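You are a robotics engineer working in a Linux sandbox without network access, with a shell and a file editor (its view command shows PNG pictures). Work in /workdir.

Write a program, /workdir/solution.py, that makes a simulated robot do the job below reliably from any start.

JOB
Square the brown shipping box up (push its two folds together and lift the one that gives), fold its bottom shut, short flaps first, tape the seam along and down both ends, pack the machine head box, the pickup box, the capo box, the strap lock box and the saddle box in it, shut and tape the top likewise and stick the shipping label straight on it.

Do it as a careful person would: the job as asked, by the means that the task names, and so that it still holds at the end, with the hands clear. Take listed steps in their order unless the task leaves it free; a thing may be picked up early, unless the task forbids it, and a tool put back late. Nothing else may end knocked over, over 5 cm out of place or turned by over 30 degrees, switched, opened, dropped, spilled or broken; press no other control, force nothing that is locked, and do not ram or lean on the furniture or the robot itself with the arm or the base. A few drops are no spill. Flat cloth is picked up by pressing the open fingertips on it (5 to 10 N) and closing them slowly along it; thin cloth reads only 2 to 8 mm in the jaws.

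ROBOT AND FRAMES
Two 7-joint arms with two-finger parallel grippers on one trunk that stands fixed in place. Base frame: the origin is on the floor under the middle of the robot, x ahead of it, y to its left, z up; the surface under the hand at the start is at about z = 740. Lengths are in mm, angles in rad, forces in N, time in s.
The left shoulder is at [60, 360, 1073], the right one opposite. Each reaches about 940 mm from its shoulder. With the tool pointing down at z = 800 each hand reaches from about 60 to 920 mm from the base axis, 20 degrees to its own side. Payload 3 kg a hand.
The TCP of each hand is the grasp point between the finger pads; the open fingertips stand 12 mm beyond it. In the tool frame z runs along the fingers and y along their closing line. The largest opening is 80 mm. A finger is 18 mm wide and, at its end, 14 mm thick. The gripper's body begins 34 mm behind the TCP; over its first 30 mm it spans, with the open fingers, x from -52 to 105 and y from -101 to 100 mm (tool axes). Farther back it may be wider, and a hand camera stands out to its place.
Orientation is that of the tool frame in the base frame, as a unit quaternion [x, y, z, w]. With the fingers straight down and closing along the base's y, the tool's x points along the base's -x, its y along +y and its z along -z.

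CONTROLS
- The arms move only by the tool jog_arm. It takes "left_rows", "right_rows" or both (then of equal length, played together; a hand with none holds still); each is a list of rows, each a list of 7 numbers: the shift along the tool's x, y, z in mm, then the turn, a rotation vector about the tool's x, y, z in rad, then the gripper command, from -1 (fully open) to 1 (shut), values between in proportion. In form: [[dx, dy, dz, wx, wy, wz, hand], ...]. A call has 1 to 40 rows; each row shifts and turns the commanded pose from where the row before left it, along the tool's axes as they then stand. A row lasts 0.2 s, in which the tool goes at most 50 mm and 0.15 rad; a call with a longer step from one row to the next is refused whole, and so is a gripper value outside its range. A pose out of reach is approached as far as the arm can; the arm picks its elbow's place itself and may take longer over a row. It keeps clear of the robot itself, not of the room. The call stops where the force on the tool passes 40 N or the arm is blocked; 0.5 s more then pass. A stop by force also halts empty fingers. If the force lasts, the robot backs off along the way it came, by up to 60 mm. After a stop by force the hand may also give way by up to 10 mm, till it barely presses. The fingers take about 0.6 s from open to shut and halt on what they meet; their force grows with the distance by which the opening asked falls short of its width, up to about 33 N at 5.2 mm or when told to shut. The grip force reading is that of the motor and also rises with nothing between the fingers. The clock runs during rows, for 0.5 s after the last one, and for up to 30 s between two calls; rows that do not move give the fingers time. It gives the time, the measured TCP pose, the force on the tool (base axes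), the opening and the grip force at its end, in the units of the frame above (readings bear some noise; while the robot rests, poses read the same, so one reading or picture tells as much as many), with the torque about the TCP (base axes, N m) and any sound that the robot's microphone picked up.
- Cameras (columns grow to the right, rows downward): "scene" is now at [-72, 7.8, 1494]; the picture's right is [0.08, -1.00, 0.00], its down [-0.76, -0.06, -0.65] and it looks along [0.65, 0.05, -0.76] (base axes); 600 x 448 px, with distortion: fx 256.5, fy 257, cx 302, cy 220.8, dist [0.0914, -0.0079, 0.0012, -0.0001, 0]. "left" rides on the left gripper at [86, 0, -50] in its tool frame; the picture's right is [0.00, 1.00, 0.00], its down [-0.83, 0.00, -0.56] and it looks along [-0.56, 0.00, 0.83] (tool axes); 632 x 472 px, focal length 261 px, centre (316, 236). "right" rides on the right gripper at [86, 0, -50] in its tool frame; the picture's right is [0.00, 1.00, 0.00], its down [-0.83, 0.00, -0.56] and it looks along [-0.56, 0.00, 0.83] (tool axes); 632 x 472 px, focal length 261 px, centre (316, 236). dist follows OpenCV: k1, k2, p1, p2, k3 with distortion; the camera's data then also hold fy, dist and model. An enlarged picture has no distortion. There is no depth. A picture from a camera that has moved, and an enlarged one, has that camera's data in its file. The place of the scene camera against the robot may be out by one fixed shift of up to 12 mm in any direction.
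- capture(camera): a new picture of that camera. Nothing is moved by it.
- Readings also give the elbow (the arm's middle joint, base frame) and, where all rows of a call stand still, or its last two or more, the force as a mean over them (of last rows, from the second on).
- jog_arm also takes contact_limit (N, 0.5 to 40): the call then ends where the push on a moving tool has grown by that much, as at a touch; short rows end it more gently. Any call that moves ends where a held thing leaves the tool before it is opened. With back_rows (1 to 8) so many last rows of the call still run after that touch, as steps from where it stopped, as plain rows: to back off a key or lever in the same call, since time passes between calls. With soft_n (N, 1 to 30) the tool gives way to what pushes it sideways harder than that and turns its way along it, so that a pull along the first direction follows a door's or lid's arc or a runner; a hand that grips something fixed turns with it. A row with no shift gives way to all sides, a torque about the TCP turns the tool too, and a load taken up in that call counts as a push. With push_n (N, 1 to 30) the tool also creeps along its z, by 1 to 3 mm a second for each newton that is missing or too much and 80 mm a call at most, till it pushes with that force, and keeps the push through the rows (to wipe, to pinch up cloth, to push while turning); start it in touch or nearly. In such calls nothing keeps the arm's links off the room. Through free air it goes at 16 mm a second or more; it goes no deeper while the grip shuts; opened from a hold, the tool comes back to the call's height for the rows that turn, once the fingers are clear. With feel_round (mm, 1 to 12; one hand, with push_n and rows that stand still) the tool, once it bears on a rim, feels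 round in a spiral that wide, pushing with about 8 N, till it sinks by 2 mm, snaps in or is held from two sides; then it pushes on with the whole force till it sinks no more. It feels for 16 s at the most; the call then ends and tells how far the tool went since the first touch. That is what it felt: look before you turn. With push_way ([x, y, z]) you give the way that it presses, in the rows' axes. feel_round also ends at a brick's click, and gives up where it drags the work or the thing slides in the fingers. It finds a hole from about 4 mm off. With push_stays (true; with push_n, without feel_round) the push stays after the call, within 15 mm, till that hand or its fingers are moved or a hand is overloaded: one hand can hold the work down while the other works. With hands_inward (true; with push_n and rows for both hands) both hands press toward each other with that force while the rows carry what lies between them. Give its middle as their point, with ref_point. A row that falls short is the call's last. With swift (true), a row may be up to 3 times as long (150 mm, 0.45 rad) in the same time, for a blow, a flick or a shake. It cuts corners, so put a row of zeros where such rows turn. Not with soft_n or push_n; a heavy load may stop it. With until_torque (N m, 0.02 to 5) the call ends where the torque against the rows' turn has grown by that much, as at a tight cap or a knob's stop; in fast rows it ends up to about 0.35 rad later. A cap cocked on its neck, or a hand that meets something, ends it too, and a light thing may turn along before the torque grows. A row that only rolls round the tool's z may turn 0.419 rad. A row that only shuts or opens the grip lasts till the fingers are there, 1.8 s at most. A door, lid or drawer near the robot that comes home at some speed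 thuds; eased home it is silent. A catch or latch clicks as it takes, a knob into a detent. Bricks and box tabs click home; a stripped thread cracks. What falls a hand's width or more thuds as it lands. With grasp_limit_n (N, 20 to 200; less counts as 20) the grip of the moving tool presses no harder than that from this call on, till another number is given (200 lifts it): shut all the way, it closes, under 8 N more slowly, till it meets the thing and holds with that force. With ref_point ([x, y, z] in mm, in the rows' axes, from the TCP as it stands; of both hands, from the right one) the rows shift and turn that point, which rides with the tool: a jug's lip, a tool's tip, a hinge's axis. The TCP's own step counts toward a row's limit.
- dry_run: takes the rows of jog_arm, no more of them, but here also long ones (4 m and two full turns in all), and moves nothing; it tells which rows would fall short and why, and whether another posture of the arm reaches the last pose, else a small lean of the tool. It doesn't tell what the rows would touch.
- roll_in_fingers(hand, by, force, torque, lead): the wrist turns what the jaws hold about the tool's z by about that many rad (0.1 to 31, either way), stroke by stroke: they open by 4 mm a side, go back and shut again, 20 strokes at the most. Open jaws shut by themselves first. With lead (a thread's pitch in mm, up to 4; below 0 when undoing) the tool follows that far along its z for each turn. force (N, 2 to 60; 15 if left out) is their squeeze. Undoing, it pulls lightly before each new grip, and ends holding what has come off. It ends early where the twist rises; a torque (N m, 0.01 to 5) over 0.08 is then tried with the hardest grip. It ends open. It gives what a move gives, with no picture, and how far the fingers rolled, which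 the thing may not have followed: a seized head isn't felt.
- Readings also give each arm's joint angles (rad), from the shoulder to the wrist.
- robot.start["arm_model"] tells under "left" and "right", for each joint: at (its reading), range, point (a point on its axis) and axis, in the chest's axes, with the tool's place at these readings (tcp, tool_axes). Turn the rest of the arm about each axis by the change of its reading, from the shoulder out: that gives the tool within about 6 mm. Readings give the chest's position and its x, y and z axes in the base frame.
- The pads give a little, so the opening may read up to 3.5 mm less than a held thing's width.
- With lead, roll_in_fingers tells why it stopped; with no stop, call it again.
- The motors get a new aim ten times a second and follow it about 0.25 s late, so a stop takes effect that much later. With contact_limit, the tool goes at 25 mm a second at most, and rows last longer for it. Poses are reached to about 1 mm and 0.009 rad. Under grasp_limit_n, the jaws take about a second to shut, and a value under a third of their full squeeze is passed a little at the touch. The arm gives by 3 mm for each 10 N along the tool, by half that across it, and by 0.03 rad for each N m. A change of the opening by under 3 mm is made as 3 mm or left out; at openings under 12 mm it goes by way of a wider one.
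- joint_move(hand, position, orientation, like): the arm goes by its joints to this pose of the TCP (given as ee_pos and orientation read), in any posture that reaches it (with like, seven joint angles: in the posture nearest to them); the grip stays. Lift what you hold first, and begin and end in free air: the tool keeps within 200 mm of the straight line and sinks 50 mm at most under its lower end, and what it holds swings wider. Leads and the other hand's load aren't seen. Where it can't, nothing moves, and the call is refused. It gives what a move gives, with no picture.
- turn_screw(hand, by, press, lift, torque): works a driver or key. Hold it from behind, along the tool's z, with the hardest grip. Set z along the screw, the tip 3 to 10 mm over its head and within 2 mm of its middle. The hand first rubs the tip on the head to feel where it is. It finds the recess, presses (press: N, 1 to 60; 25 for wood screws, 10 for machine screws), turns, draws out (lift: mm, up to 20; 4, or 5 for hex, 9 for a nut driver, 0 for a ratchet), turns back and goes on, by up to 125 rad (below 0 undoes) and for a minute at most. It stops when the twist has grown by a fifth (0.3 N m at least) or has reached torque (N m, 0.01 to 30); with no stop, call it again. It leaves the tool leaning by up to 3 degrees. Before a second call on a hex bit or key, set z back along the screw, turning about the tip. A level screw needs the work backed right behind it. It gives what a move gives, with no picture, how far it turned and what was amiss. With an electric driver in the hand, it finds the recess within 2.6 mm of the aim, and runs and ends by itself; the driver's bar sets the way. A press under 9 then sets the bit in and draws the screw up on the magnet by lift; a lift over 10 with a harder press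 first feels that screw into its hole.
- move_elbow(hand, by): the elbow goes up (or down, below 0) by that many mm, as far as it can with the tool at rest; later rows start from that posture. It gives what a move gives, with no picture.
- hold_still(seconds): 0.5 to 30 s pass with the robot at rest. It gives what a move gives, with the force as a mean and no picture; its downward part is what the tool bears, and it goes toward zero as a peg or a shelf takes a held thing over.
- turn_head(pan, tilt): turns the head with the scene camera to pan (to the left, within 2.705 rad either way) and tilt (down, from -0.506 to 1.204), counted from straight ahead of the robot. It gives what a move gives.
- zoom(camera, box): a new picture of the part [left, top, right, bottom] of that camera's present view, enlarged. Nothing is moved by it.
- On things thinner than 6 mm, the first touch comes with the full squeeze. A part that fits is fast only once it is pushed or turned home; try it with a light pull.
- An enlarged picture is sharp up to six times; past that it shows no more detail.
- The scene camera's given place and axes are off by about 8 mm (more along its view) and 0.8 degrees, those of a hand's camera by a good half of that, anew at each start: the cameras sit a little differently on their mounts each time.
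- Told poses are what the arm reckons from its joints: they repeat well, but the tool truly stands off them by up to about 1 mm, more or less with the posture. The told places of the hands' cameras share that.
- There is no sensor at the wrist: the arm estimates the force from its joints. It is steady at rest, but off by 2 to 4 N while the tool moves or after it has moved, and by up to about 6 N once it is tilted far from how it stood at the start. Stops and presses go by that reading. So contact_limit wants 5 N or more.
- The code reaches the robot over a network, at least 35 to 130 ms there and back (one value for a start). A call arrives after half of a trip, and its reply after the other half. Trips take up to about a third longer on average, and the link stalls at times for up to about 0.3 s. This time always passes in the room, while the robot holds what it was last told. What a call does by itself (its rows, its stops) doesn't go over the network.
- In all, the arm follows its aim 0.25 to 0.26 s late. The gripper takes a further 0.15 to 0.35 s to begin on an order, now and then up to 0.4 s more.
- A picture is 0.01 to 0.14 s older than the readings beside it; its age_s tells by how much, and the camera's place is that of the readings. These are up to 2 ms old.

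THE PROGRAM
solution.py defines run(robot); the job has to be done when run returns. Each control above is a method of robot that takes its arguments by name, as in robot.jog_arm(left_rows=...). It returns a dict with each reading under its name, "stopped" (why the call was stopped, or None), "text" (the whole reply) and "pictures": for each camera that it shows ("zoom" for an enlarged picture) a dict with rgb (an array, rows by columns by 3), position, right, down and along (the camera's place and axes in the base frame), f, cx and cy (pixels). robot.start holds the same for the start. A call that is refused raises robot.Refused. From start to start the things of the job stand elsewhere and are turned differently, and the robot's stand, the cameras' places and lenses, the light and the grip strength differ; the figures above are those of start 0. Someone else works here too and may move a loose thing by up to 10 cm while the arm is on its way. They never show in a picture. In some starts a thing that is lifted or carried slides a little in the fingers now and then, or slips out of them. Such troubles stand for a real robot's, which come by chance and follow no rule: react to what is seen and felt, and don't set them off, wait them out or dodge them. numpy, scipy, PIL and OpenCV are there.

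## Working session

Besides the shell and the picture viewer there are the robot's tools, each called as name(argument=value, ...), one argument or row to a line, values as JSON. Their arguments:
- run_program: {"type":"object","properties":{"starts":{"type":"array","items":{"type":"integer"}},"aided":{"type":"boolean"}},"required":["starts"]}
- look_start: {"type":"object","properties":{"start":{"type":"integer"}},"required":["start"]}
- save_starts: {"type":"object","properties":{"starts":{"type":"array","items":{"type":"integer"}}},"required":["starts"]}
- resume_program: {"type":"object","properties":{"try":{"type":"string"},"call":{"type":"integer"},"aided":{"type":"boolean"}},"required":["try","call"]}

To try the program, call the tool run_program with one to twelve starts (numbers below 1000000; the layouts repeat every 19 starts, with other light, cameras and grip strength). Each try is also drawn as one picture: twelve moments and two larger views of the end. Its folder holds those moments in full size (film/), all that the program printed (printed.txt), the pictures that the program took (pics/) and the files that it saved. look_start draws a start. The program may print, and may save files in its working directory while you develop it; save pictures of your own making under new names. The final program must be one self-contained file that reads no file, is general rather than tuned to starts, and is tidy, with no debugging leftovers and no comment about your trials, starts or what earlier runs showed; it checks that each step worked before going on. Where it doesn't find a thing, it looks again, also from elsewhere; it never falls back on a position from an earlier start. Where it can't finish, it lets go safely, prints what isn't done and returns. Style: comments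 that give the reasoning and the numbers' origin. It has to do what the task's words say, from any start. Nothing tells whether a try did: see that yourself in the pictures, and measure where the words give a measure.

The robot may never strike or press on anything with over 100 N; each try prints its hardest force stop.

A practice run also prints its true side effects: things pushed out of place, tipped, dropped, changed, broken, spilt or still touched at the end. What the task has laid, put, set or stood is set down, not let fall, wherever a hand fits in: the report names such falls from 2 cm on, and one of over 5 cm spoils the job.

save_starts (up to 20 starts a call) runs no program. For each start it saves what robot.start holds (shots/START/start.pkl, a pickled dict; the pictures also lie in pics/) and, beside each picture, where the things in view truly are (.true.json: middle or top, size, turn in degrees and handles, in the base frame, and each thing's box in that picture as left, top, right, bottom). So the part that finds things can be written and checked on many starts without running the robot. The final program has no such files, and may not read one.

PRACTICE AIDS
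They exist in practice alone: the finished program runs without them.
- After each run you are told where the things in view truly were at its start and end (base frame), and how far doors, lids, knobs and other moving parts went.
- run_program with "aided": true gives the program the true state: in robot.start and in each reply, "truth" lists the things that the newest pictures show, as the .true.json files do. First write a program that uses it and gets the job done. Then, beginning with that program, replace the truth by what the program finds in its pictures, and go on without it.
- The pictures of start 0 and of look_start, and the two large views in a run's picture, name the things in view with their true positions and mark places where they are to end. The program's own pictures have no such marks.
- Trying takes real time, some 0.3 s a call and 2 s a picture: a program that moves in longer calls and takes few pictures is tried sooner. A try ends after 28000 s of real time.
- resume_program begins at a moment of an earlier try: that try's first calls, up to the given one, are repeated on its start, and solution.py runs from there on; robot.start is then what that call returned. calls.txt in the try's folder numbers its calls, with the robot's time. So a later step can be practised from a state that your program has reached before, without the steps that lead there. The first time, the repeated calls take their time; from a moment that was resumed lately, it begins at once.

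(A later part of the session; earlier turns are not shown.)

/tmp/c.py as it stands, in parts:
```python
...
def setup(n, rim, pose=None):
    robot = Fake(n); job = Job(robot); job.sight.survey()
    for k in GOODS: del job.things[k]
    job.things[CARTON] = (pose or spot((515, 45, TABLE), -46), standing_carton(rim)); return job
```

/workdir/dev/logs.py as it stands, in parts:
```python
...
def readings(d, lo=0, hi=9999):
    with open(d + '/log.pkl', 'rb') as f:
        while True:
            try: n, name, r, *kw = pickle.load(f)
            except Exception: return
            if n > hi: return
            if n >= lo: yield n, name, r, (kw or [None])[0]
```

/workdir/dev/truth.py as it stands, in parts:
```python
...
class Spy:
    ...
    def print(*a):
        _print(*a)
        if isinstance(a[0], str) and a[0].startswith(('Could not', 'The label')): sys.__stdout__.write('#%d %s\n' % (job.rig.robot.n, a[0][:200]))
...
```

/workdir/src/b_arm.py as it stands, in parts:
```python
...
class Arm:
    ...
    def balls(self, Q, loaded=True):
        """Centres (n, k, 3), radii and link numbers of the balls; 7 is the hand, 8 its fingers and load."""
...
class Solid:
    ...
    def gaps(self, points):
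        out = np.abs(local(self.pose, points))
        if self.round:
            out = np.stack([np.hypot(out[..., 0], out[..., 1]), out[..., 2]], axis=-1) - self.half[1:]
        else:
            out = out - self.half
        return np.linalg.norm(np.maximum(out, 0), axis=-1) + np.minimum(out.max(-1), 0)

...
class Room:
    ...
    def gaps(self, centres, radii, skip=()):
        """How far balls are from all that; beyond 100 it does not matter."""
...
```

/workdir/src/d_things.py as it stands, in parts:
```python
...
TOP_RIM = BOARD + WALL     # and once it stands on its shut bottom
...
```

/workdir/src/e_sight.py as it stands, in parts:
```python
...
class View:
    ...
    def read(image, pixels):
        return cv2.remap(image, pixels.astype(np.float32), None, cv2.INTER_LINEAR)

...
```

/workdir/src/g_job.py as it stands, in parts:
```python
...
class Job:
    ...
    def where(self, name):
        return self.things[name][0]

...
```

```bash
cd /workdir; cat src/b_arm.py
```

```text
# ---------------------------------------------------------------- the arms' model and posture planning

# The hand in tool axes. The fingertips are 12 beyond the TCP and 18 wide; the body is a bar of
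# 38 x 200; a block sits on its -x side, and the camera on a stalk on its +x side.
TIP, FINGER_HALF_WIDTH, FINGER_THICK = 12.0, 9.0, 14.0
HAND_BALLS = ([(0, y, z, 25) for y in (-80, -48, -16, 16, 48, 80) for z in (-57, -86)]
              + [(-36, 0, -56, 22), (-36, 0, -76, 22), (93, 0, -64, 21), (58, 0, -79, 12)])
JOINT_MARGIN = 0.12   # rad; nearer to a limit the controller leaves the least-motion rule
ARM_GAP = 15.0        # what the arms are to keep from the room and from each other


class Arm:
    """Kinematics of one arm for many postures at once, and its shape as a set of balls."""

    def __init__(self, model, chest):
        self.at = np.array(model["at"])
        self.low, self.high = np.array(model["range"]).T
        self.points = np.array(model["point"]) + chest
        self.axes = np.array([unit(a) for a in model["axis"]])
        self.tool = (np.array(model["tcp"]) + chest,
                     Rotation.from_matrix(np.array(model["tool_axes"]).T).as_matrix())
        self.cross = np.array([np.cross(np.eye(3), a) for a in self.axes])
        shoulder, upper, elbow, wrist = self.points[[0, 2, 3, 4]]
        fore = self.axes[4] * np.sign(self.axes[4] @ (wrist - elbow))
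        links = [(0, shoulder - 150 * Z, 75), (0, shoulder - 270 * Z, 90),
                 (1, shoulder + 0.45 * (upper - shoulder), 65), (2, shoulder + 0.8 * (upper - shoulder), 65),
                 (3, wrist - 300 * fore, 65), (4, wrist - 215 * fore, 62), (5, wrist, 51),
                 (5, place(self.tool, [0, 0, -232]), 52), (5, place(self.tool, [0, 0, -185]), 50),
                 (6, place(self.tool, [0, 0, -135]), 47)]
        for side in (-1, 1):   # the joints' drums, and the forearm's bridge, taken on both sides
            links += [(1, shoulder + 70 * side * self.axes[1], 66), (2, elbow + 55 * side * self.axes[3], 60),
                      (4, wrist - 125 * fore + 60 * side * self.axes[5], 48),
                      (4, wrist + 70 * side * self.axes[5], 51), (6, place(self.tool, [0, 68 * side, -130]), 26)]
        self.links = sorted(links, key=lambda ball: ball[0])
        self.opening = 80.0
        self.load = []   # balls (x, y, z, radius in tool axes) round what the hand holds
        self.served = self.at[None]   # postures that have served for a plan; some are too rare to be drawn twice
        self.shunned = np.zeros((0, 7))   # and those that have just let one down

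    def frames(self, Q):
        """Each link's motion from the model's posture, as turns (n, 7, 3, 3) and shifts (n, 7, 3)."""
        angle = (Q - self.at)[..., None, None]
        own = np.eye(3) + np.sin(angle) * self.cross + (1 - np.cos(angle)) * (self.cross @ self.cross)
        own_shift = self.points - np.einsum("njab,jb->nja", own, self.points)
        turns, shifts = own.copy(), own_shift.copy()
        for j in range(1, 7):
            turns[:, j] = turns[:, j - 1] @ own[:, j]
            shifts[:, j] = shifts[:, j - 1] + np.einsum("nab,nb->na", turns[:, j - 1], own_shift[:, j])
        return turns, shifts

    def pose(self, q):
        turns, shifts = self.frames(np.asarray(q)[None])
        return compose((shifts[0, 6], turns[0, 6]), self.tool)

    def step_to(self, Q, pose, damping=1e-5):
        """One least-motion step of the postures Q towards a pose; also how far off they were, and the Jacobians, transposed."""
        turns, shifts = self.frames(Q)
        p, R = turns[:, 6] @ self.tool[0] + shifts[:, 6], turns[:, 6] @ self.tool[1]
        axes = np.einsum("njab,jb->nja", turns, self.axes)
        points = np.einsum("njab,jb->nja", turns, self.points) + shifts
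        Jt = np.concatenate([np.cross(axes, p[:, None] - points) / 1000, axes], axis=2)
        error = np.hstack([(pose[0] - p) / 1000, Rotation.from_matrix(pose[1] @ R.transpose(0, 2, 1)).as_rotvec()])
        dq = (Jt @ np.linalg.solve(Jt.transpose(0, 2, 1) @ Jt + damping * np.eye(6), error[..., None]))[..., 0]
        dq *= np.minimum(1, 0.5 / (np.abs(dq).max(axis=1, keepdims=True) + 1e-9))
        return Q + dq, np.linalg.norm(error, axis=1), Jt

    def postures(self, pose, near, rng):
        """A spread of postures that reach a pose: random ones drawn to it, then their neighbours."""
        Q = np.vstack([near, self.served[np.argsort(self.step_to(self.served, pose)[1])[:12]],
                       near + rng.normal(0, 0.5, (30, 7)), rng.uniform(self.low, self.high, (220, 7))])
        for rounds in (35, 12):
            for _ in range(rounds):
                Q, off, _ = self.step_to(np.clip(Q, self.low + JOINT_MARGIN, self.high - JOINT_MARGIN), pose, 1e-3)
            Q = Q[(off < 2e-3) & np.all(np.abs(Q[:, None] - self.shunned).max(axis=2) > 0.25, axis=1)]
            Q = Q[~np.tril(np.abs(Q[:, None] - Q).max(axis=2) < 0.1, -1).any(axis=1)]
            if rounds == 12 or not len(Q):
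                return Q
            Q = np.vstack([Q] + [Q + rng.normal(0, 0.35, Q.shape) for _ in range(4)])

    def follow(self, Q, poses):
        """The postures (n, t, 7) in which the controller would take the tool through the poses.

        Also gives each one's reserve: under 0 it nears a joint's limit, or a singular posture, at which the
        least difference sends the arm another way; at -1 it meets them.
        """
        track, reserve = [], np.full(len(Q), 9.0)
        for pose in poses:
            before = Q
            for _ in range(3):
                Q, off, Jt = self.step_to(Q, pose)
            # The tool's least speed for 1 rad/s of the joints.
            ease = np.sqrt(np.abs(np.linalg.eigvalsh(Jt.transpose(0, 2, 1) @ Jt)[:, 0]))
            margin = np.minimum(Q - self.low, self.high - Q).min(axis=1)
            reserve = np.minimum.reduce([reserve, margin / JOINT_MARGIN - 1, (2e-3 - off) * 2e3,
                                         (0.42 - np.abs(Q - before).max(axis=1)) * 8, (Q[:, 3] - 0.6) * 4,
                                         ease / 0.04 - 1])
            track.append(Q)
        return np.stack(track, axis=1), reserve

    def elbow_way(self, Q, pose):
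        """The joints' motion that swings the elbow and leaves the tool at its pose."""
        return np.linalg.svd(self.step_to(Q, pose)[2])[0][..., -1]

    def steadiness(self, tracks, poses):
        """The tracks' reserves if the path is 7 mm off, and if a joint move leaves the elbow a little elsewhere.

        Near a singular posture they may fork, or run into it.
        """
        offs = np.repeat(7 * np.vstack([np.eye(3), -np.eye(3), np.zeros((2, 3))]), len(tracks), axis=0)
        elbow = 0.15 * self.elbow_way(tracks[:, 0], poses[0])
        others, reserve = self.follow(np.vstack([tracks[:, 0] + way * elbow for way in (0, 0, 0, 0, 0, 0, 1, -1)]),
                                      [(p + offs, R) for p, R in poses])
        fork = np.abs(others.reshape(8, *tracks.shape) - tracks)[:6].max(axis=(0, 2, 3))
        return 2 - fork / 0.2, reserve.reshape(8, -1)[6:].min(axis=0)

    def balls(self, Q, loaded=True):
        """Centres (n, k, 3), radii and link numbers of the balls; 7 is the hand, 8 its fingers and load."""
        fingers = [(0, side * (self.opening / 2 + out), z, radius)
                   for side in (-1, 1) for out, z, radius in ((7, 2, 11), (12, -20, 14))]
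        rows = (self.links + [(7, place(self.tool, b[:3]), b[3]) for b in HAND_BALLS]
                + [(8, place(self.tool, b[:3]), b[3]) for b in fingers + self.load * loaded])
        link = np.array([row[0] for row in rows])
        turns, shifts = self.frames(Q)
        own = np.minimum(link, 6)
        centres = np.einsum("nkab,kb->nka", turns[:, own], np.array([row[1] for row in rows])) + shifts[:, own]
        return centres, np.array([row[2] for row in rows], float), link


def ball_gap(a, ra, b, rb):
    """The least gap between two sets of balls, for each of n moments."""
    square = ((a * a).sum(-1)[:, :, None] + (b * b).sum(-1)[:, None] - 2 * a @ b.transpose(0, 2, 1))
    return (np.sqrt(np.maximum(square, 0)) - ra[:, None] - rb).min(axis=(1, 2))


CORNERS = np.array([(i, j, k) for i in (-1, 1) for j in (-1, 1) for k in (-1, 1)], float)


class Solid:
    """A part of a thing: a block, or with round=True a cylinder about its z. Sizes are halves.

    A vague part helps to find the thing by its colour, but its outline is not measured.
    """

    def __init__(self, centre, half, colour=None, turn=np.eye(3), round=False, vague=False):
        self.pose, self.half = (np.asarray(centre, float), turn), np.asarray(half, float)
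        self.colour, self.round, self.vague = colour, round, vague or not colour
        self.corners = place(self.pose, CORNERS * self.half)

    def gaps(self, points):
        out = np.abs(local(self.pose, points))
        if self.round:
            out = np.stack([np.hypot(out[..., 0], out[..., 1]), out[..., 2]], axis=-1) - self.half[1:]
        else:
            out = out - self.half
        return np.linalg.norm(np.maximum(out, 0), axis=-1) + np.minimum(out.max(-1), 0)

    def hits(self, eye, rays):
        """How far along rays from the eye it is met; infinite where it is missed."""
        eye, rays = local(self.pose, eye), rays @ self.pose[1] + 1e-12
        faces = np.stack([-self.half - eye, self.half - eye])[:, None] / rays
        near, far = faces.min(axis=0).max(axis=1), faces.max(axis=0).min(axis=1)
        if self.round:
            square = (rays[:, :2] ** 2).sum(axis=1)
            middle = -rays[:, :2] @ eye[:2] / square
            chord = np.sqrt(np.maximum(middle ** 2 + (self.half[0] ** 2 - eye[:2] @ eye[:2]) / square, 0))
            near, far = np.maximum(near, middle - chord), np.minimum(far, middle + chord)
        return np.where((near < far) & (near > 0), near, np.inf)

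    def edges(self, spacing):
        """Points along its edges in its own frame, and the edges' directions there."""
        if self.round:
            angles = steps(0, 360, math.degrees(spacing / self.half[0]))[1:]
            rows = [(np.array([cos(a), sin(a), end]) * self.half, (-sin(a), cos(a), 0))
                    for a in angles for end in (-1, 1)]
        else:
            counts = np.round(2 * self.half / spacing).astype(int)
            rows = [(np.insert(corner, axis, (2 * i + 1) / n - 1) * self.half, np.eye(3)[axis])
                    for axis, n in enumerate(counts) for i in range(n) for corner in CORNERS[:4, 1:]]
        return np.array(rows).reshape(-1, 2, 3).transpose(1, 0, 2)


def corners(pose, solids):
    return place(pose, np.vstack([solid.corners for solid in solids]))


# The head and its mast as a hand's camera sees them, with the 25 mm that the robot itself keeps from them.
HEAD = [Solid((-176, 0, 1130), (45, 45, 390), round=True), Solid((-120, 0, 1505), (75, 110, 45))]


class Room:
    """What the arms must keep clear of: the robot's head, the bench's top, the wall at the left, and the things."""

    def __init__(self):
        self.wall = (np.array([0.0, 520.0, 0.0]), -Y)   # a point and the normal; cautious until it is seen
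        self.front = (np.array([450.0, 0.0, 0.0]), X)   # the bench's near edge, likewise
        self.things = {}                               # name: (pose, solids)

    def bound(self, mat, half):
        self.wall = (place(mat, (half[1] + 8) * Y), -mat[1][:, 1])
        self.front = (place(mat, -(half[0] + 15) * X), mat[1][:, 0])

    def gaps(self, centres, radii, skip=()):
        """How far balls are from all that; beyond 100 it does not matter."""
        gap, behind = (centres - self.wall[0]) @ self.wall[1], centres[..., 0] < 100
        gap[behind] = np.minimum.reduce([gap[behind]] + [solid.gaps(centres[behind]) for solid in HEAD])
        if "bench" not in skip:
            gap = np.minimum(gap, centres[..., 2] - TABLE)
        for name, (pose, solids) in self.things.items():
            if name not in skip:
                points, hull = local(pose, centres), corners(ORIGIN, solids)
                near = np.all((points > hull.min(axis=0) - 100) & (points < hull.max(axis=0) + 100), axis=-1)
                if near.any():
                    gap[near] = np.minimum.reduce([gap[near]] + [solid.gaps(points[near]) for solid in solids])
        return gap - radii

    def inside(self, point):
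        """How far a point is from the bench's near edge."""
        return (point - self.front[0]) @ self.front[1]

    def space(self, pose, half, skip=()):
        """How far a footprint of that half length and width would be from the things."""
        points = place(pose, [(x, y, 20) for x in steps(-half[0], half[0], 25) for y in steps(-half[1], half[1], 25)])
        return self.gaps(points, 0, [BENCH, *skip]).min()

    @contextmanager
    def supposing(self, changes):
        """For trying plans out: the room with things {name: (pose, solids)} put elsewhere, or with None away."""
        actual = dict(self.things)
        self.things.update(changes)
        for name in [name for name, thing in changes.items() if thing is None]:
            del self.things[name]
        try:
            yield
        finally:
            self.things.clear()
            self.things.update(actual)


class Planner:
    """Picks postures for tool paths, and finds free ways from one posture to another."""

    def __init__(self, start, room):
        chest = np.array(start["chest position"])
        self.arms = {hand: Arm(start["arm_model"][hand], chest) for hand in HANDS}
        self.room = room
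        self.rng = np.random.default_rng(0)

    def clearance(self, hand, Q, touch=None):
        """How far the postures Q keep from the room and from the arm's own base and upper arm.

        With touch (names of things) the hand is at work on them, along a path that the step
        itself lays out: the hand is not held off those things, nor the fingers off the bench.
        """
        centres, radii, link = self.arms[hand].balls(Q)

        def from_room(links, skip=()):
            mine = np.isin(link, links)
            return self.room.gaps(centres[:, mine], radii[mine], skip).min(axis=1)

        def from_own(links, others):
            mine, theirs = np.isin(link, links), np.isin(link, others)
            return ball_gap(centres[:, mine], radii[mine], centres[:, theirs], radii[theirs])

        gaps = [from_own([5, 6, 7, 8], [0, 1]), from_own([7, 8], [2, 3])]
        if touch is None:
            return np.minimum.reduce(gaps + [from_room(range(2, 9))])
        # At work the places of hand and wrist are known exactly, and the hand's balls are generous by a few mm.
        near = np.minimum.reduce([from_room([4, 5, 6]) - 5, from_room([7], touch), from_room([8], [*touch, "bench"])])
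        return np.minimum.reduce(gaps + [from_room([2, 3]), from_room([4, 5, 6], touch), ARM_GAP + 2 * near])

    def shape(self, hand, Q, at_work=False):
        """An arm's balls as (centres, radii); at work the hands may come nearer to each other, as to the room."""
        centres, radii, link = self.arms[hand].balls(Q)
        return centres, radii - at_work * ARM_GAP / 2 * (link >= 7)

    def mutual(self, left, right):
        return ball_gap(*self.shape("left", left), *self.shape("right", right))

    def guard(self, hand, now, poses):
        """Refuses a move that would take the arm's links into the wall, the bench or the head.

        At a joint's limit the controller swings the elbow in a way that cannot be foreseen.
        """
        arm = self.arms[hand]
        track = np.vstack([now, arm.follow(now[None], poses)[0][0]])
        margins = np.minimum(track - arm.low, arm.high - track).min(axis=1)
        if margins.min() < min(0.02, margins[0] - 0.01):
            raise Failed(f"the {hand} arm would meet a joint's limit")
        centres, radii, link = arm.balls(track)
        links = (link >= 2) & (link < 7)
        gaps = self.room.gaps(centres[:, links], radii[links], self.room.things).min(axis=1)
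        if gaps.min() < min(0, gaps[0] - 2):
            raise Failed(f"the {hand} arm would touch the wall, the bench or the head")

    def tracks(self, hand, poses, now, touch):
        """The usable ways to play the poses as (worth, reserve, track), best first."""
        arm = self.arms[hand]
        Q = arm.postures(poses[0], now, self.rng)
        tracks, reserve = arm.follow(Q, poses) if len(Q) else (Q, np.zeros(0))
        tracks, reserve = tracks[reserve > -0.5], reserve[reserve > -0.5]
        if not len(tracks):
            return []
        room = self.clearance(hand, tracks.reshape(-1, 7), touch).reshape(len(tracks), -1).min(axis=1)
        reserve = np.minimum(np.minimum(reserve, room / ARM_GAP - 1), 1.5)
        way = 0.08 * np.abs(tracks[:, 0] - now).sum(axis=1)
        tracks, reserve, way = (values[np.argsort(way - reserve)[:40]] for values in (tracks, reserve, way))
        off_path, off_elbow = arm.steadiness(tracks, poses)
        reserve = np.minimum(reserve, off_path)
        worth = reserve - way - np.clip(reserve - off_elbow, 0, 1) / 2
        return [(worth[i], reserve[i], tracks[i]) for i in np.argsort(-worth) if reserve[i] > -0.5]

    def choose(self, phases, now, touch, stay=()):
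        """The postures in which to begin a plan: (reserve, {hand: posture}), or (-9, None)."""
        dense, legs = densify({hand: [p[0]] + p for hand, p in chain(phases).items()}, 30, 0.12)
        firsts = np.cumsum([1] + [len(next(iter(phase.values()))) for phase in phases])
        cuts = [firsts[k] for k, phase in enumerate(phases) if k and isinstance(phase, Afresh)]
        spans = [slice(a, b) for a, b in zip([0, *(np.searchsorted(legs, cuts, "right") - 1)],
                                             [*np.searchsorted(legs, cuts), len(legs)])]

        def options(hand, span):
            if hand not in dense:
                found = [(9, 9, np.tile(now[hand], (span.stop - span.start, 1)))]
            elif hand in stay:   # it has no choice
                found = [(9, 9, self.arms[hand].follow(now[hand][None], dense[hand][span])[0][0])]
            else:
                found = self.tracks(hand, dense[hand][span], now[hand], touch)
            return [(*option, self.shape(hand, option[2], True)) for option in found]

        rights = options("right", slice(0, len(legs)))
        lefts = [options("left", span) for span in spans if rights]
        best = (-99, -9, None)
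        for worth_r, spare_r, right, (centres, radii) in rights:
            partners = []
            for span, choices in zip(spans, lefts):
                partners.append((-99, -9, None))
                for worth_l, spare_l, left, shape in choices:
                    if min(worth_l, worth_r) > max(best[0], partners[-1][0]):
                        spare = min(spare_l, spare_r, ball_gap(*shape, centres[span], radii).min() / ARM_GAP - 1)
                        worth = spare + min(worth_l - spare_l, worth_r - spare_r)
                        if spare > -0.5 and worth > partners[-1][0]:
                            partners[-1] = (worth, spare, left[0])
            worth, spare = (min(partner[k] for partner in partners) for k in (0, 1))
            if worth > best[0]:
                best = (worth, spare, {"left": [partner[2] for partner in partners], "right": [right[0]]})
        if best[2] is None:
            return -9, None
        for hand in dense:
            self.arms[hand].served = np.vstack([self.arms[hand].served, *best[2][hand]])
        return best[1], {hand: postures[0] for hand, postures in best[2].items()}

    def way(self, hand, now, goal, direct=True):
        """Joint waypoints from the present posture to the goal, clear of everything, or None."""
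        arm, other = self.arms[hand], now["left" if hand == "right" else "right"]

        def gaps(Q):
            pair = (Q, other[None]) if hand == "left" else (other[None], Q)
            return np.minimum(self.clearance(hand, Q), self.mutual(*pair))

        ends = np.array([now[hand], goal])
        end_gaps = gaps(ends) - 3

        def free(a, b):
            # Near its ends the way may be as tight as they are; elsewhere it keeps a wide berth.
            Q = np.linspace(a, b, 2 + int(np.abs(b - a).sum() / 0.06))
            need = (end_gaps + 40 * np.abs(Q[:, None] - ends).max(axis=2)).min(axis=1)
            return bool(np.all(gaps(Q) >= np.minimum(need, 2 * ARM_GAP)))

        if direct and free(*ends):
            return [goal]
        trees = [([ends[0]], [-1]), ([ends[1]], [-1])]
        for k in range(2500):   # two trees of free postures grow until they see each other
            (nodes, parents), (far_nodes, far_parents) = trees[k % 2], trees[1 - k % 2]
            aim = ends[0] + (ends[1] - ends[0]) * self.rng.random() + self.rng.normal(0, 0.4 + k / 1500, 7)
            aim = np.clip(aim, arm.low + JOINT_MARGIN, arm.high - JOINT_MARGIN)
            i = int(np.argmin(np.linalg.norm(np.array(nodes) - aim, axis=1)))
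            new = nodes[i] + (aim - nodes[i]) * min(1, self.rng.choice([0.2, 0.8]) / np.linalg.norm(aim - nodes[i]))
            if not free(nodes[i], new):
                continue
            nodes.append(new)
            parents.append(i)
            j = int(np.argmin(np.linalg.norm(np.array(far_nodes) - new, axis=1)))
            if free(new, far_nodes[j]):
                halves = [self.branch(nodes, parents, len(nodes) - 1), self.branch(far_nodes, far_parents, j)]
                chain = halves[k % 2][::-1] + halves[1 - k % 2]
                short, i = [], 0
                while i < len(chain) - 1:
                    i = next(j for j in range(len(chain) - 1 - (i == 0), i, -1)
                             if j == i + 1 or free(chain[i], chain[j]))
                    short.append(chain[i])
                return short
        return None

    @staticmethod
    def branch(nodes, parents, i):
        chain = []
        while i >= 0:
            chain.append(nodes[i])
            i = parents[i]
        return chain
```

```bash
cd /workdir; cat dev/c.py | head -40; cat dev/logs.py | head -20; sed -n '/#463/,+22p' runs/086_start61/trace.txt | cut -c1-150
```

```text
import sys
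sys.argv=['x']; __name__='m'
exec(open('/workdir/dev/fake.py').read())
def setup(n, rim, pose=None):
    robot = Fake(n); job = Job(robot); job.sight.survey()
    for k in GOODS: del job.things[k]
    job.things[CARTON] = (pose or spot((515, 45, TABLE), -46), standing_carton(rim)); return job
import pickle, glob, numpy as np
np.set_printoptions(precision=2, suppress=True, linewidth=200)
def readings(d, lo=0, hi=9999):
    with open(d + '/log.pkl', 'rb') as f:
        while True:
            try: n, name, r, *kw = pickle.load(f)
            except Exception: return
            if n > hi: return
            if n >= lo: yield n, name, r, (kw or [None])[0]
   look #463 strap lock box slr share 0.96 of 438 moved [ 1.8 -0.4] 4.0  no truth  3s
   762 #464 move(chain([over, near]))          l F[1.2 0.7 0.1] d[0.  0.3 0.4] w71.6
   764 #465 move(down, contact_limit=8)        l F[0.2 0.4 1.4] d[0.1 0.3 0.4] w71.6
   767 #466 in_line = take({hand: width}, 20)  l F[-0.2  0.6  1.1] d[0.2 0.3 0.4] w42.8
   768 #467 move(lift, step=25)                l F[0.5 0.5 0.6] d[ 0.   0.6 -0.1] w42.7
   plan 0 1.5
   776 #470 move(near, step=25)                l F[ 0.7  0.9 -0.2] d[-0.3  0.6 -0.1] w42.6
   778 #471 move(down, step=4, contact_limit=6 l F[-0.9  1.   0.8] d[0.2 0.4 0. ] w42.6
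   780 #472 grip({hand: GOODS[name][1] + 24})  l F[-0.5  1.1  0.4] d[0.3 0.3 0.1] w65.6
   781 #473 move(lift, step=25)                l F[ 0.   0.6 -0.3] d[0.1 0.1 0. ] w65.6
   plan ('left', 1, 0, 0) 1.5
   posture off by 0.17
   787 #476 key = self.ready({key: within(befo l F[ 0.3  1.7 -0.6] d[ 0.5  0.  -0.4] w71.6
   look #478 strap lock box sl share 0.93 of 522 moved [-2.4  1.1] 4.1  ERR [-1.1 -0.3] -0.1  2s
   789 #479 move(chain([over, near]))          l F[0.9 0.3 0.3] d[ 0.4 -0.3  0.8] w71.6
   791 #480 move(down, contact_limit=8)        l F[1.3 0.8 0. ] d[0.2 0.5 0.1] w71.6
   793 #481 in_line = take({hand: width}, 20)  l F[0.8 0.4 0. ] d[ 0.3 -0.1  0.3] w41.0
   794 #482 move(lift, step=25)                l F[ 0.9  0.8 -0.8] d[-0.1 -0.1 -0.1] w41.0
   plan (1, 0) 0.8
   posture off by 0.20
   look #487 carton slr share 0.96 of 2181 moved [-0.1  0. ] 0.1  ERR [-0.7  1.3] -0.2 BOX [449.0, -13.0, 792.0] y133.0 t90 fbf:90.1 lbf:89.8 lw:89.7 
   804 #488 move(chain([over, near]), step=15) l F[ 1.5  1.  -0.9] d[ 0.3 -0.1  0.8] w41.0
   806 #489 move(down, step=4, contact_limit=5 l F[ 0.5  0.  -0.7] d[-0.  -0.4  0.6] w41.0
```

```bash
cd /workdir; cat > /tmp/a.py <<'EOF'
exec(open('/workdir/dev/c.py').read())
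exec(open('/workdir/dev/logs.py').read())
job = setup(64 % 19, TOP_RIM); g = job.rig; arm = g.planner.arms['left']
print('wall', g.room.wall)
for n, name, r, kw in readings('runs/086_start64', 572, 582):
    if isinstance(r, str) or 'left_joint angles' not in r: print(n, name, r if isinstance(r, str) else ''); continue
    q = np.array(r['left_joint angles']); c, rad, link = arm.balls(q[None]); gp = g.room.gaps(c, rad, g.room.things)[0]
    i = np.argmin(np.where(link >= 2, gp, 999))
    print(n, name, q, 'like', np.array(kw['like']) if kw and 'like' in kw else '', 'gap', gp[i].round(1), 'link', link[i], c[0, i], 'elbow', r['left_elbow'])
EOF
python3 /tmp/a.py; grep -n "== step 1[56]" runs/086_start64/trace.txt
```

```text
wall (array([752., 545., 740.]), array([-0., -1., -0.]))
572 joint_move [-0.11 -0.86  0.24  2.53 -0.56  1.16  0.5 ] like [-0.1  -0.86  0.23  2.54 -0.57  1.16  0.5 ] gap 96.7 link 7 [ 370.12  423.31 1327.06] elbow [-124.0, 320.1, 1340.0]
573 joint_move [-0.29 -0.62  0.47  2.42 -1.15  0.77  0.91] like [-0.29 -0.62  0.46  2.42 -1.15  0.77  0.91] gap 101.9 link 2 [ -53.6   235.85 1358.2 ] elbow [-48.0, 289.1, 1372.9]
574 joint_move [-0.5  -0.18  0.8   2.45 -1.84  0.44  1.38] like [-0.55 -0.19  0.85  2.45 -1.83  0.43  1.38] gap 124.8 link 2 [ 103.08  360.23 1401.34] elbow [87.9, 308.0, 1393.9]
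575 joint_move [-0.85  0.26  1.25  2.48 -2.47  0.11  1.77] like [-0.81  0.24  1.23  2.47 -2.52  0.1   1.84] gap 46.9 link 2 [ 209.6   438.06 1357.92] elbow [189.1, 389.0, 1371.0]
576 joint_move [-0.88  0.47  1.29  2.47 -2.38  0.14  1.78] like [-0.82  0.4   1.25  2.45 -2.48  0.1   1.95] gap 3.5 link 2 [ 242.84  481.55 1320.9 ] elbow [225.0, 435.0, 1345.0]
577 jog_arm [-0.89  0.47  1.3   2.48 -2.38  0.14  1.79] like  gap 3.5 link 2 [ 242.68  481.54 1321.01] elbow [224.1, 435.1, 1344.9]
578 jog_arm [-0.89  0.47  1.3   2.48 -2.38  0.14  1.79] like  gap 3.5 link 2 [ 242.68  481.54 1321.01] elbow [224.1, 435.1, 1344.9]
579 jog_arm [-0.89  0.47  1.3   2.48 -2.38  0.14  1.79] like  gap 3.5 link 2 [ 242.68  481.54 1321.01] elbow [224.1, 435.1, 1344.9]
580 jog_arm [-1.02  0.44  1.42  2.52 -2.32  0.12  1.73] like  gap -4.5 link 2 [ 224.17  489.5  1329.79] elbow [206.0, 442.9, 1353.0]
581 jog_arm [-1.32  0.3   1.7   2.54 -2.06 -0.02  1.55] like  gap 16.2 link 2 [ 179.59  468.85 1362.  ] elbow [159.9, 420.0, 1378.0]
582 joint_move [-0.8  -0.15  1.09  2.58 -1.39  0.51  1.07] like [-0.85 -0.17  1.13  2.58 -1.37  0.5   1.07] gap 130.8 link 2 [ 120.1   354.19 1398.59] elbow [105.2, 302.0, 1391.1]
265:== step 15 at call 477, clock 764, real 1535: tape its top
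319:== step 16 at call 548, clock 890, real 1810: lay the label on it
```

```bash
cd /workdir; grep -l "left the tool" runs/*/trace.txt runs/*/printed.txt 2>/dev/null | while read f; do echo $f $(awk '/== step/{s=$3} /left the tool/{print "step", s, $2; }' $f | sort -u | tr '\n' ' '); done; echo; grep -h "held #" runs/0[789]*/trace.txt | awk '{print}' | sed 's/.*shift//' | sort | uniq | awk '{print}' | cut -c1-60 | head -50; sed -n '/^def chain/,/^def /p' src/a_geom.py
```

```text
runs/084_start59/trace.txt step 10 #331 step 10 not step 15 #584 step 15 not
runs/086_start61/trace.txt step 12 #435 step 12 not
runs/086_start68/trace.txt step 6 #279 step 6 not
runs/016_start6/printed.txt step #7 step stopped
runs/084_start59/printed.txt step Could
runs/086_start61/printed.txt step Could
runs/086_start68/printed.txt step Could

 [ 0.   0.  -1.7] turn [0.  0.6 0. ] ERR [-1.  -0.3  0. ]
 [ 0.1 -0.   2.8] turn [ 0.  -1.7  0. ] ERR [-1.3 -0.2  1.3]
 [ 0.3 -0.  -0.2] turn [-0.   0.1  0. ] ERR [-1.3 -0.4  0.3]
 [ 0.5 -0.   4.5] turn [ 0.  -2.2 -0. ] ERR [-1.9 -0.7  0.8]
 [ 0.7 -0.   7.6] turn [-0.  -2.7 -0. ] ERR [-0.  -0.6 -0.1]
 [ 1.3 -0.  10.8] turn [ 0.  -3.6  0. ] ERR [-0.9 -0.1 -0.9]
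 [ 1.7 -0.   4.1] turn [ 0. -2. -0.] ERR [-0.9 -0.2  0.8]
 [ 2.  -0.   4.7] turn [-0. -2.  0.] ERR [-2.2 -0.7  0.3]
 [ 2.1 -0.   8.8] turn [-0.  -2.4 -0. ] ERR [-0.6  0.2 -2.1]
 [ 2.3 -0.   9.6] turn [ 0.  -2.7 -0. ] ERR [-2.8  0.2 -3.1]
 [ 6.5 -0.  -3.5] turn [-0.   0.6  0. ] ERR [-0.6 -0.5  0.3]
 [ 6.7  0.  -2.3] turn [-0.   0.3 -0. ] ERR [-0.9 -0.8  0.3]
 [-0.1 -0.   0.2] turn [0.  0.1 0. ] ERR [-0.5 -0.9 -0.4]
 [-0.2  0.  -3.4] turn [-0.   0.8  0. ] ERR [-1.5  0.1  0.7]
 [-0.4 -0.  -3.3] turn [-0.   0.7  0. ] ERR [-2.2  0.3  0. ]
 [-0.7  0.   0.2] turn [ 0. -0. -0.] ERR [-0.6 -0.5  0.8]
 [-0.9  0.  -3.8] turn [-0.   1.1  0. ] ERR [-1.4  0.3  0.3]
 [-0.9 -0.   1.9] turn [ 0.  -0.5 -0. ] ERR [-1.   0.2 -0.1]
 [-0.9 -0.   2.4] turn [ 0.  -0.4 -0. ] ERR [-0.3 -0.7  0.3]
 [-1.   0.   1.1] turn [-0.  -0.1  0. ] ERR [-0.6 -0.5 -0.6]
 [-1.2  0.   1.6] turn [-0.  -0.5  0. ] ERR [-1.3 -0.2 -0. ]
 [-1.2 -0.  -0.6] turn [ 0.   0.4 -0. ] ERR [-0.4 -0.  -0.6]
 [-1.4  0.  -0.4] turn [-0.   0.1 -0. ] ERR [-0.4  0.4 -0. ]
 [-1.4  0.  -2.2] turn [-0.   0.6 -0. ] ERR [-1.6  0.3  0.8]
 [-1.4 -0.  -0.5] turn [ 0.   0.3 -0. ] ERR [-0.6  0.3 -0.2]
 [-1.6  0.  -3.2] turn [0.  0.8 0. ] ERR [-0.5 -0.7  0.3]
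 [-1.7  0.  -3.5] turn [0.  0.9 0. ] ERR [-0.3 -0.5  0.3]
 [-1.9 -0.  -2.9] turn [ 0.   1.2 -0. ] ERR [-1.2 -0.6 -1.9]
 [-2.2  0.   0.5] turn [-0.   0.3  0. ] ERR [-0.1 -0.2 -0.6]
 [-2.4 -0.  -3.2] turn [-0.   1.1 -0. ] ERR [-0.7 -0.4 -1.6]
 [-2.5 -0.  -1.1] turn [-0.   0.7  0. ] ERR [-0.2 -0.9 -1.2]
 [-2.8 -0.   1.2] turn [0.  0.2 0. ] ERR [ 0.3 -0.5 -1.3]
 [-2.8 -0.   2.1] turn [ 0.  -0.1 -0. ] ERR [-0.5 -0.6 -0.9]
 [0.9 0.  4. ] turn [ 0. -2. -0.] ERR [-1.  -0.9  1. ]
 [1.2 0.  4.9] turn [-0.  -2.1 -0. ] ERR [-1.4 -0.4  0.3]
 [1.7 0.  4.5] turn [-0.  -2.2  0. ] ERR [-1.4 -1.1  0.5]
 [1.7 0.  5.4] turn [-0.  -2.1 -0. ] ERR [-1.4 -0.3  0.2]
 [1.7 0.  9.5] turn [ 0.  -2.4 -0. ] ERR [-1.8  0.2 -2.8]
 [2.4 0.  5.3] turn [ 0.  -2.1  0. ] ERR [-2.4 -0.3  0.1]
def chain(phases):
    """A plan as one path for each of its hands; a hand waits through the phases without it."""
    paths = {}
    for hand in HANDS:
        own = [phase[hand] for phase in phases if hand in phase]
        for phase in phases if own else []:
            path = paths.setdefault(hand, [])
            path += phase.get(hand) or (path[-1:] or own[0][:1]) * len(next(iter(phase.values())))
    return paths


def apart(a, b):
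```

```bash
cd /workdir; sed -n '/^class Sight/,$p' src/e_sight.py
```

```text
class Sight:
    """Finds the things and keeps the room's record of them true. The head is never turned."""

    def __init__(self, rig):
        self.rig, self.things = rig, rig.room.things
        self.lenses = rig.robot.start["pictures"]
        self.mounts = {hand: compose(inverse(rig.pose(hand)), camera_pose(self.lenses[hand])) for hand in HANDS}
        self.errors = {camera: Unknown([0] * 6, spreads) for camera, spreads in CAMERA_ERRORS.items()}
        self.mats = {}

    def picture(self, camera, points):
        """A camera's picture, enlarged to hold the points; None if they are not in its view."""
        lens = self.lenses[camera]
        pose = camera_pose(lens) if camera == "scene" else compose(self.rig.pose(camera), self.mounts[camera])
        points = local(nudged(pose, self.errors[camera].values), points)
        rays = points[points[:, 2] > 10, :2] / points[points[:, 2] > 10, 2:]
        if camera == "scene":
            rays = rays * (1 + lens["dist"][0] * (rays ** 2).sum(axis=1, keepdims=True))
        size = np.array(lens["rgb"].shape[1::-1], float)
        pixels = rays * lens["f"] + [lens["cx"], lens["cy"]]
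        if np.all((pixels > 0) & (pixels < size), axis=1).sum() < 0.2 * len(points):
            return None
        low, high = np.clip(pixels, 0, size).min(axis=0), np.clip(pixels, 0, size).max(axis=0)
        half = size / 2 * np.clip(((high - low) / size).max() * 1.15 + 0.04, 1 / 6, 1)
        middle = np.clip((low + high) / 2, half, size - half)
        box = [int(v) for v in (*(middle - half), *(middle + half))]
        return self.rig.robot.zoom(camera=camera, box=box)["pictures"]["zoom"]

    def views(self, points, cameras=None):
        """The views of those cameras that have the points before them."""
        found = []
        for camera in cameras or self.mats:
            picture = self.picture(camera, points)
            if picture is None:
                continue
            if camera not in self.mats:   # a camera's first picture is a wide one, with the mat as its bluest part
                tint = tints(cv2.blur(picture["rgb"].astype(np.float32), (5, 5))).reshape(-1, 3)
                bluest = np.median(tint[tint[:, 0] <= np.percentile(tint[:, 0], 15)], axis=0)
                self.mats[camera] = np.median(tint[np.abs(tint - bluest)[:, :2].max(axis=1) < 0.07], axis=0)
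            balls = []
            for hand, q in self.rig.joints().items():
                centres, radii, link = self.rig.planner.arms[hand].balls(q[None], loaded=False)
                balls.append(np.column_stack([centres[0], radii])[(link == 8) | (hand != camera)])
            found.append(View(camera, picture, self.errors[camera], self.mats[camera], np.vstack(balls)))
        return found

    def round_about(self, name, cameras=None):
        """Views of a thing's noted place and of all that it may have been moved to."""
        return self.views(np.vstack([corners(*self.things[name]) + 90 * way for way in (X, -X, Y, -Y)]), cameras)

    def over_bench(self, cameras=None):
        return self.views(self.on_mat(), cameras)

    def on_mat(self):
        points = grid(np.zeros(3), MAT_HALF[1], 10)
        return place(self.things[BENCH][0], points[np.abs(points[:, 0]) < MAT_HALF[0]])

    def sweep(self, views, name, points):
        """A thing's likely poses with its middle over one of the points."""
        (_, R), solids = self.things[name]
        hull = corners(ORIGIN, solids)
        centred = spot(-np.array([*hull.mean(axis=0)[:2], hull[:, 2].min()]))
        others = [solid for other, (pose, parts) in self.things.items() if other != name
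                  for solid in moved(parts, pose) if solid.colour not in (None, "mat")]
        yaws = heading(R[:, 0]) + steps(-THINGS[name][1], THINGS[name][1], 7.5)
        own = [solid for solid in moved(solids, centred) if solid.colour]
        return [compose(pose, centred) for pose in likely_poses(views, own, points, yaws, others)]

    def fit(self, views, model, reaches):
        """Fits one model, with each view given its camera's play."""
        for view in views:
            view.error = Unknown(view.error.values, [CAMERA_PLAY[view.camera]] * 3 + [0] * 3)
        fit(views, [model], self.things, reaches, [view.error for view in views])
        for view in views:
            view.error = self.errors[view.camera]

    def look(self, name, shape=None, guesses=((),), cameras=None):
        """Looks at a thing, and round about if it is not at its noted place. Notes and gives its fit, or gives None.

        With a shape, the angles that this is made from are measured too, starting from each of the guesses.
        """
        pose, solids = self.things[name]
        views, hull, models = self.round_about(name, cameras), corners(pose, solids), []
        reach = np.clip(np.ptp(hull, axis=0).max() / 12, 16, 32)

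        def attempt(pose, angles):
            if not any(model.share() > SURE for model in models):
                models.append(Model(name, pose, shape or (lambda: solids), angles))
                self.fit(views, models[-1], (reach, reach / 2, 5, 3))

        for angles in guesses:
            attempt(pose, angles)
        best = max(models, key=Model.share)
        if best.share() < SURE:
            for other in self.sweep(views, name, grid(np.array([*hull.mean(axis=0)[:2], hull[:, 2].min()]), STRAY, 8)):
                attempt(other, guesses[0])
            # A thing only counts as moved on a clear sight of it: an arm may just hide its noted place.
            best = max([best] + [model for model in models if model.share() > best.share() + 0.1
                                 and model.share() > 0.6 and model.matched > 150], key=Model.share)
        if best.share() > SEEN:
            best.views, self.things[name] = views, (best.pose(), best.solids())
            return best
        return None

    def scan(self, name, cameras, *form):
        """Looks at the places on the whole bench that are most like a thing; gives its fit or None."""
        noted, found = self.things[name], []
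        for pose in self.sweep(self.over_bench(cameras), name, self.on_mat()):
            if not any(model.share() > SURE or apart(pose, model.pose())[0] < 60 for model in found):
                self.things[name] = (pose, noted[1])
                found += filter(None, [self.look(name, *form, cameras=cameras)])
        best = max(found, key=Model.share, default=None)
        self.things[name] = (best.pose(), best.solids()) if best else noted
        return best

    def face(self, hand, point, yaw):
        """Brings a hand's camera high over a point, looking a little towards a heading."""
        self.rig.ready({(turn, tilt): viewing(hand, self.mounts[hand], point, yaw + turn, 350, tilt)
                        for tilt in (25, 35, 15) for turn in (0, 20, -20, 40, -40)}, {})

    def seek(self, name, *form):
        """Searches for a thing with the head, the arms out of its way, and then with each hand from above."""
        self.rig.park()
        found = self.scan(name, ["scene"], *form)
        for hand, y in zip(HANDS, (250, -150)):
            if not found:
                self.face(hand, np.array([620, y, TABLE + 60]), 0)
                found = self.scan(name, [hand], *form)
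        if not found:
            raise Failed(f"the {name} is not to be seen")
        return found

    def find(self, name, *form):
        """Looks at a thing, from elsewhere if need be; gives the angles of its shape."""
        return (self.look(name, *form) or self.seek(name, *form)).values[6:]

    def look_round(self):
        """Brings the record of the loose things up to date, as far as the head sees them; tells whether one has been moved."""
        before = {name: pose for name, (pose, _) in self.things.items() if name in THINGS and name != CARTON}
        for name in before:
            self.look(name, cameras=["scene"])
        return any(apart(pose, self.things[name][0])[0] > 20 for name, pose in before.items())

    def held(self, name, hand, solids, grip):
        """The hand's pose in the frame of the thing it holds, which may have slid or turned between the pads."""
        tool, own = self.rig.pose(hand), moved(solids, inverse(grip))
        model = Model(name, tool, lambda: own, free=IN_HAND)
        self.fit(self.views(corners(tool, own)), model, (16, 8, 5, 3))
        return compose(grip, compose(inverse(model.pose()), tool)) if model.share() > SEEN else grip

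    def survey(self):
        """Finds the bench and all things on it, and works out how each camera truly sits.

        The cameras' told places would be 25 mm off at the bench. Seen by each hand from two sides,
        the flat carton ties all of them to the arms, to about 1 mm.
        """
        rig = self.rig
        rig.park()
        self.things.clear()
        self.things[BENCH] = (spot((700, 40, TABLE)), MAT)
        views = self.over_bench(["scene"])
        pose = likely_poses(views, MAT[:1], grid(self.things[BENCH][0][0], 240), steps(-24, 24, 3))[0]
        models = [Model(BENCH, pose, lambda: MAT, free=(50, 50, 0, 0, 0, 6))]
        fit(views, models, self.things, (120, 60, 30, 12, 6), [self.errors["scene"]])
        if models[0].share() < SEEN:
            raise Failed("the bench is not to be seen")
        self.things[BENCH] = (models[0].pose(), MAT)
        rig.room.bound(models[0].pose(), MAT_HALF)
        for name, (solids, _) in THINGS.items():
            self.things[name] = (spot(-TABLE * Z, -90), solids)   # out of the way until it is found
            models.append(self.seek(name))
            views += models[-1].views
        folds = place(self.things[CARTON][0], [[30, 0, 0], [370, 0, 0]])
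        for hand, point, side in zip(HANDS, folds, (-1, 1)):
            for yaw in (90 * side, -90 * side):
                self.face(hand, point, yaw)
                views += self.over_bench([hand])
        rig.park()
        fit(views, models[1:2], self.things, (35, 20, 10), self.errors.values())
        for model in models:
            fit(views[:1], [model], self.things, (25, 12))
        fit(views, models, self.things, (8, 4, 3), self.errors.values())
        self.things.update({model.name: (model.pose(), model.solids()) for model in models})
        rig.room.bound(models[0].pose(), MAT_HALF)
        self.models = models
```

```bash
cd /workdir; grep -B6 -A24 "left the tool'*\]*;" runs/084_start59/trace.txt | cut -c1-200 | sed -n '/#57[0-9]/,$p' | head -50; echo ======; grep -B8 -A16 "NOTE #279" runs/086_start68/trace.txt | cut -c1-200
```

```text
  1114 #577 key = self.ready({key: within(befo r F[-0.5  5.   2. ] d[ 0.3 -0.4 -0.2] w50.3
   look #580 tape gun slr share 0.78 of 2186 moved [ 0.2 -1.9] 0.2  ERR [0.6 1.4] -0.1  5s
  1118 #581 move(chain([over, near]))          r F[-0.2  3.   1.7] d[ 0.1 -0.1  0.3] w50.3
  1120 #582 move(down, contact_limit=12)       r F[-1.9  4.6  3.8] d[-0.7  0.6  1.1] w50.3
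  1122 #583 if not take({"right": HANDLE_WIDTH r F[-1.2  1.5  4. ] d[-0.4  0.3  0.9] w22.1
   NOTE #584 jog_arm ['stopped in row 7 (right hand): the held thing left the tool; the commanded pose is now the measured one']
  1124 #584 move(lift, step=20)                r F[-1.9  2.8  1.6] d[0. 0. 0.] w0.0
Could not tape its top: stopped in row 7 (right hand): the held thing left the tool; the commanded pose is now the measured one.
   look #590 tape gun s share 0.73 of 865 moved [ -9.3 -28.3] 1.8  no truth  2s
   plan () 1.5
  1142 #594 key = self.ready({key: within(befo r F[-0.1  2.9  0.5] d[-0.3 -0.3 -0.1] w50.0
   look #597 tape gun slr share 0.74 of 2243 moved [-0.1 -2.3] 0.1  ERR [0.6 1.7] 0.0  4s
  1146 #598 move(chain([over, near]))          r F[-0.2  4.9  1.8] d[0.4 0.2 0.4] w50.0
  1148 #599 move(down, contact_limit=12)       r F[-1.7  2.   5.5] d[-1.5  0.2  0.6] w50.0
  1150 #600 if not take({"right": HANDLE_WIDTH r F[-0.3  2.8  1. ] d[-0.5  0.4  0.3] w22.1
  1153 #601 move(lift, step=20)                r F[-1.9  3.2 -3.5] d[ 0.  -0.4  0.3] w22.1
   plan (-40, 40) 0.1
   posture off by 0.12
   look #609 carton sl share 0.54 of 1173 moved [-0.3 -0.3] -0.5  ERR [0.9 0.8] 0.5 BOX [424.0, 38.0, 792.0] y137.0 t90 bbf:90 btf:41.1 fbf:90 ftf:41.1 ltf:86.7 lw:89.8 rtf:86.7 rw:89.8 4s
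   held #612 tape gun shift [ 2.1 -0.   8.8] turn [-0.  -2.4 -0. ] ERR [-0.6  0.2 -2.1]
  1180 #613 move(chain([over, down]), step=12, l F[ 0.2 -1.9 21.9] d[0.4 0.6 6. ] w78.9 | r F[-1.4  3.7 -4.3] d[-0.  -0.2  0.4] w22.1
  1182 #614 go(1, 10)                          l F[ 0.3 -1.4 20.5] d[0.4 0.6 5.8] w78.9 | r F[-1.   4.2 -4.9] d[-0.4 -0.4  0.1] w22.1
  1183 #615 feel(-X, 4.5, 6 + WALL_GIVE)       l F[ 0.1 -2.1 20.6] d[0.4 0.6 5.8] w78.9 | r F[-0.9  4.9 -5.2] d[ 0.  -0.4  0.1] w22.1
  1184 #616 feel(-X, 4.5, 6 + WALL_GIVE)       l F[ 0.2 -1.9 20.6] d[0.4 0.6 5.8] w78.9 | r F[-0.4  4.4 -4.9] d[ 0.1 -0.1  0. ] w22.1
  1185 #617 feel(-X, 4.5, 6 + WALL_GIVE)       l F[ 0.1 -2.  20.8] d[0.4 0.6 5.8] w78.9 | r F[-1.2  3.6 -4.6] d[ 0.1 -0.3  0.3] w22.1
  1186 #618 feel(-X, 4.5, 6 + WALL_GIVE)       l F[ 0.3 -2.2 20.7] d[0.4 0.6 5.8] w78.9 | r F[-0.8  3.4 -5.2] d[ 0.1 -0.9  0.2] w22.1
  1188 #619 feel(-X, 4.5, 6 + WALL_GIVE)       l F[ 0.1 -1.8 20.6] d[0.4 0.6 5.8] w78.9 | r F[ 0.7  3.1 -4.9] d[ 0.4 -0.7 -0.1] w22.1
   NOTE #620 jog_arm ['heard: rip']
  1189 #620 feel(-X, 4.5, 6 + WALL_GIVE)       l F[-0.1 -1.9 20.8] d[0.4 0.6 5.8] w78.9 | r F[ 2.6  2.2 -4.3] d[ 0.9 -1.2  0.2] w22.1
   NOTE #621 jog_arm ['heard: snap, rip, rip']
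  1199 #622 laid = {"near end": go(2, 5)}      l F[ 0.4 -1.9 20.7] d[0.4 0.6 5.8] w78.9 | r F[-0.4  4.3 -5.1] d[ 0.1  0.6 -0.7] w22.1
  1200 #623 feel(-Z, 10, 4 + TOP_GIVE)         l F[ 0.2 -2.  20.7] d[0.4 0.6 5.8] w78.9 | r F[-0.1  3.1 -3.6] d[ 0.   0.4 -0.9] w22.1
======
   465 #257 grip({"right": 50})                r F[-0.1 -0.9  0.7] d[ 0.1  0.1 -0.2] w49.9
   467 #258 move(lift)                         r F[ 0.2 -0.5 -0.3] d[-0.2 -0.3 -0.7] w49.9
Could not tape its bottom: no tape came off along the near end.
   plan () 0.9
   look #275 tape gun slr share 0.89 of 2127 moved [ 0.5 -0.2] 0.1  ERR [-0.1 -1.4] -0.5  3s
   496 #276 move(chain([over, near]))          r F[-1.1 -0.1 -0.2] d[-0.2  0.6  0.3] w49.9
   498 #277 move(down, contact_limit=12)       r F[-1.1 -1.4  4.4] d[-1.1  0.1  0.8] w49.9
   500 #278 if not take({"right": HANDLE_WIDTH r F[-1.7 -2.2  4.8] d[-0.9  0.1  0.5] w22.1
   NOTE #279 jog_arm ['stopped in row 7 (right hand): the held thing left the tool; the commanded pose is now the measured one']
   502 #279 move(lift, step=20)                r F[ 0.8  1.1 -0.5] d[0. 0. 0.] w0.0
Could not tape its bottom: stopped in row 7 (right hand): the held thing left the tool; the commanded pose is now the measured one.
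   look #289 tape gun s share 0.90 of 880 moved [-28.6 -28.1] 2.0  no truth  1s
   plan () -0.0
   REFUSED joint_move it found no way there; nothing moved
   REFUSED joint_move it found no way there; nothing moved
   REFUSED joint_move it found no way there; nothing moved
   REFUSED joint_move it found no way there; nothing moved
   REFUSED joint_move it found no way there; nothing moved
   REFUSED joint_move it found no way there; nothing moved
   REFUSED joint_move it found no way there; nothing moved
   REFUSED joint_move it found no way there; nothing moved
   REFUSED joint_move it found no way there; nothing moved
   REFUSED joint_move it found no way there; nothing moved
   REFUSED joint_move it found no way there; nothing moved
   REFUSED joint_move it found no way there; nothing moved
```

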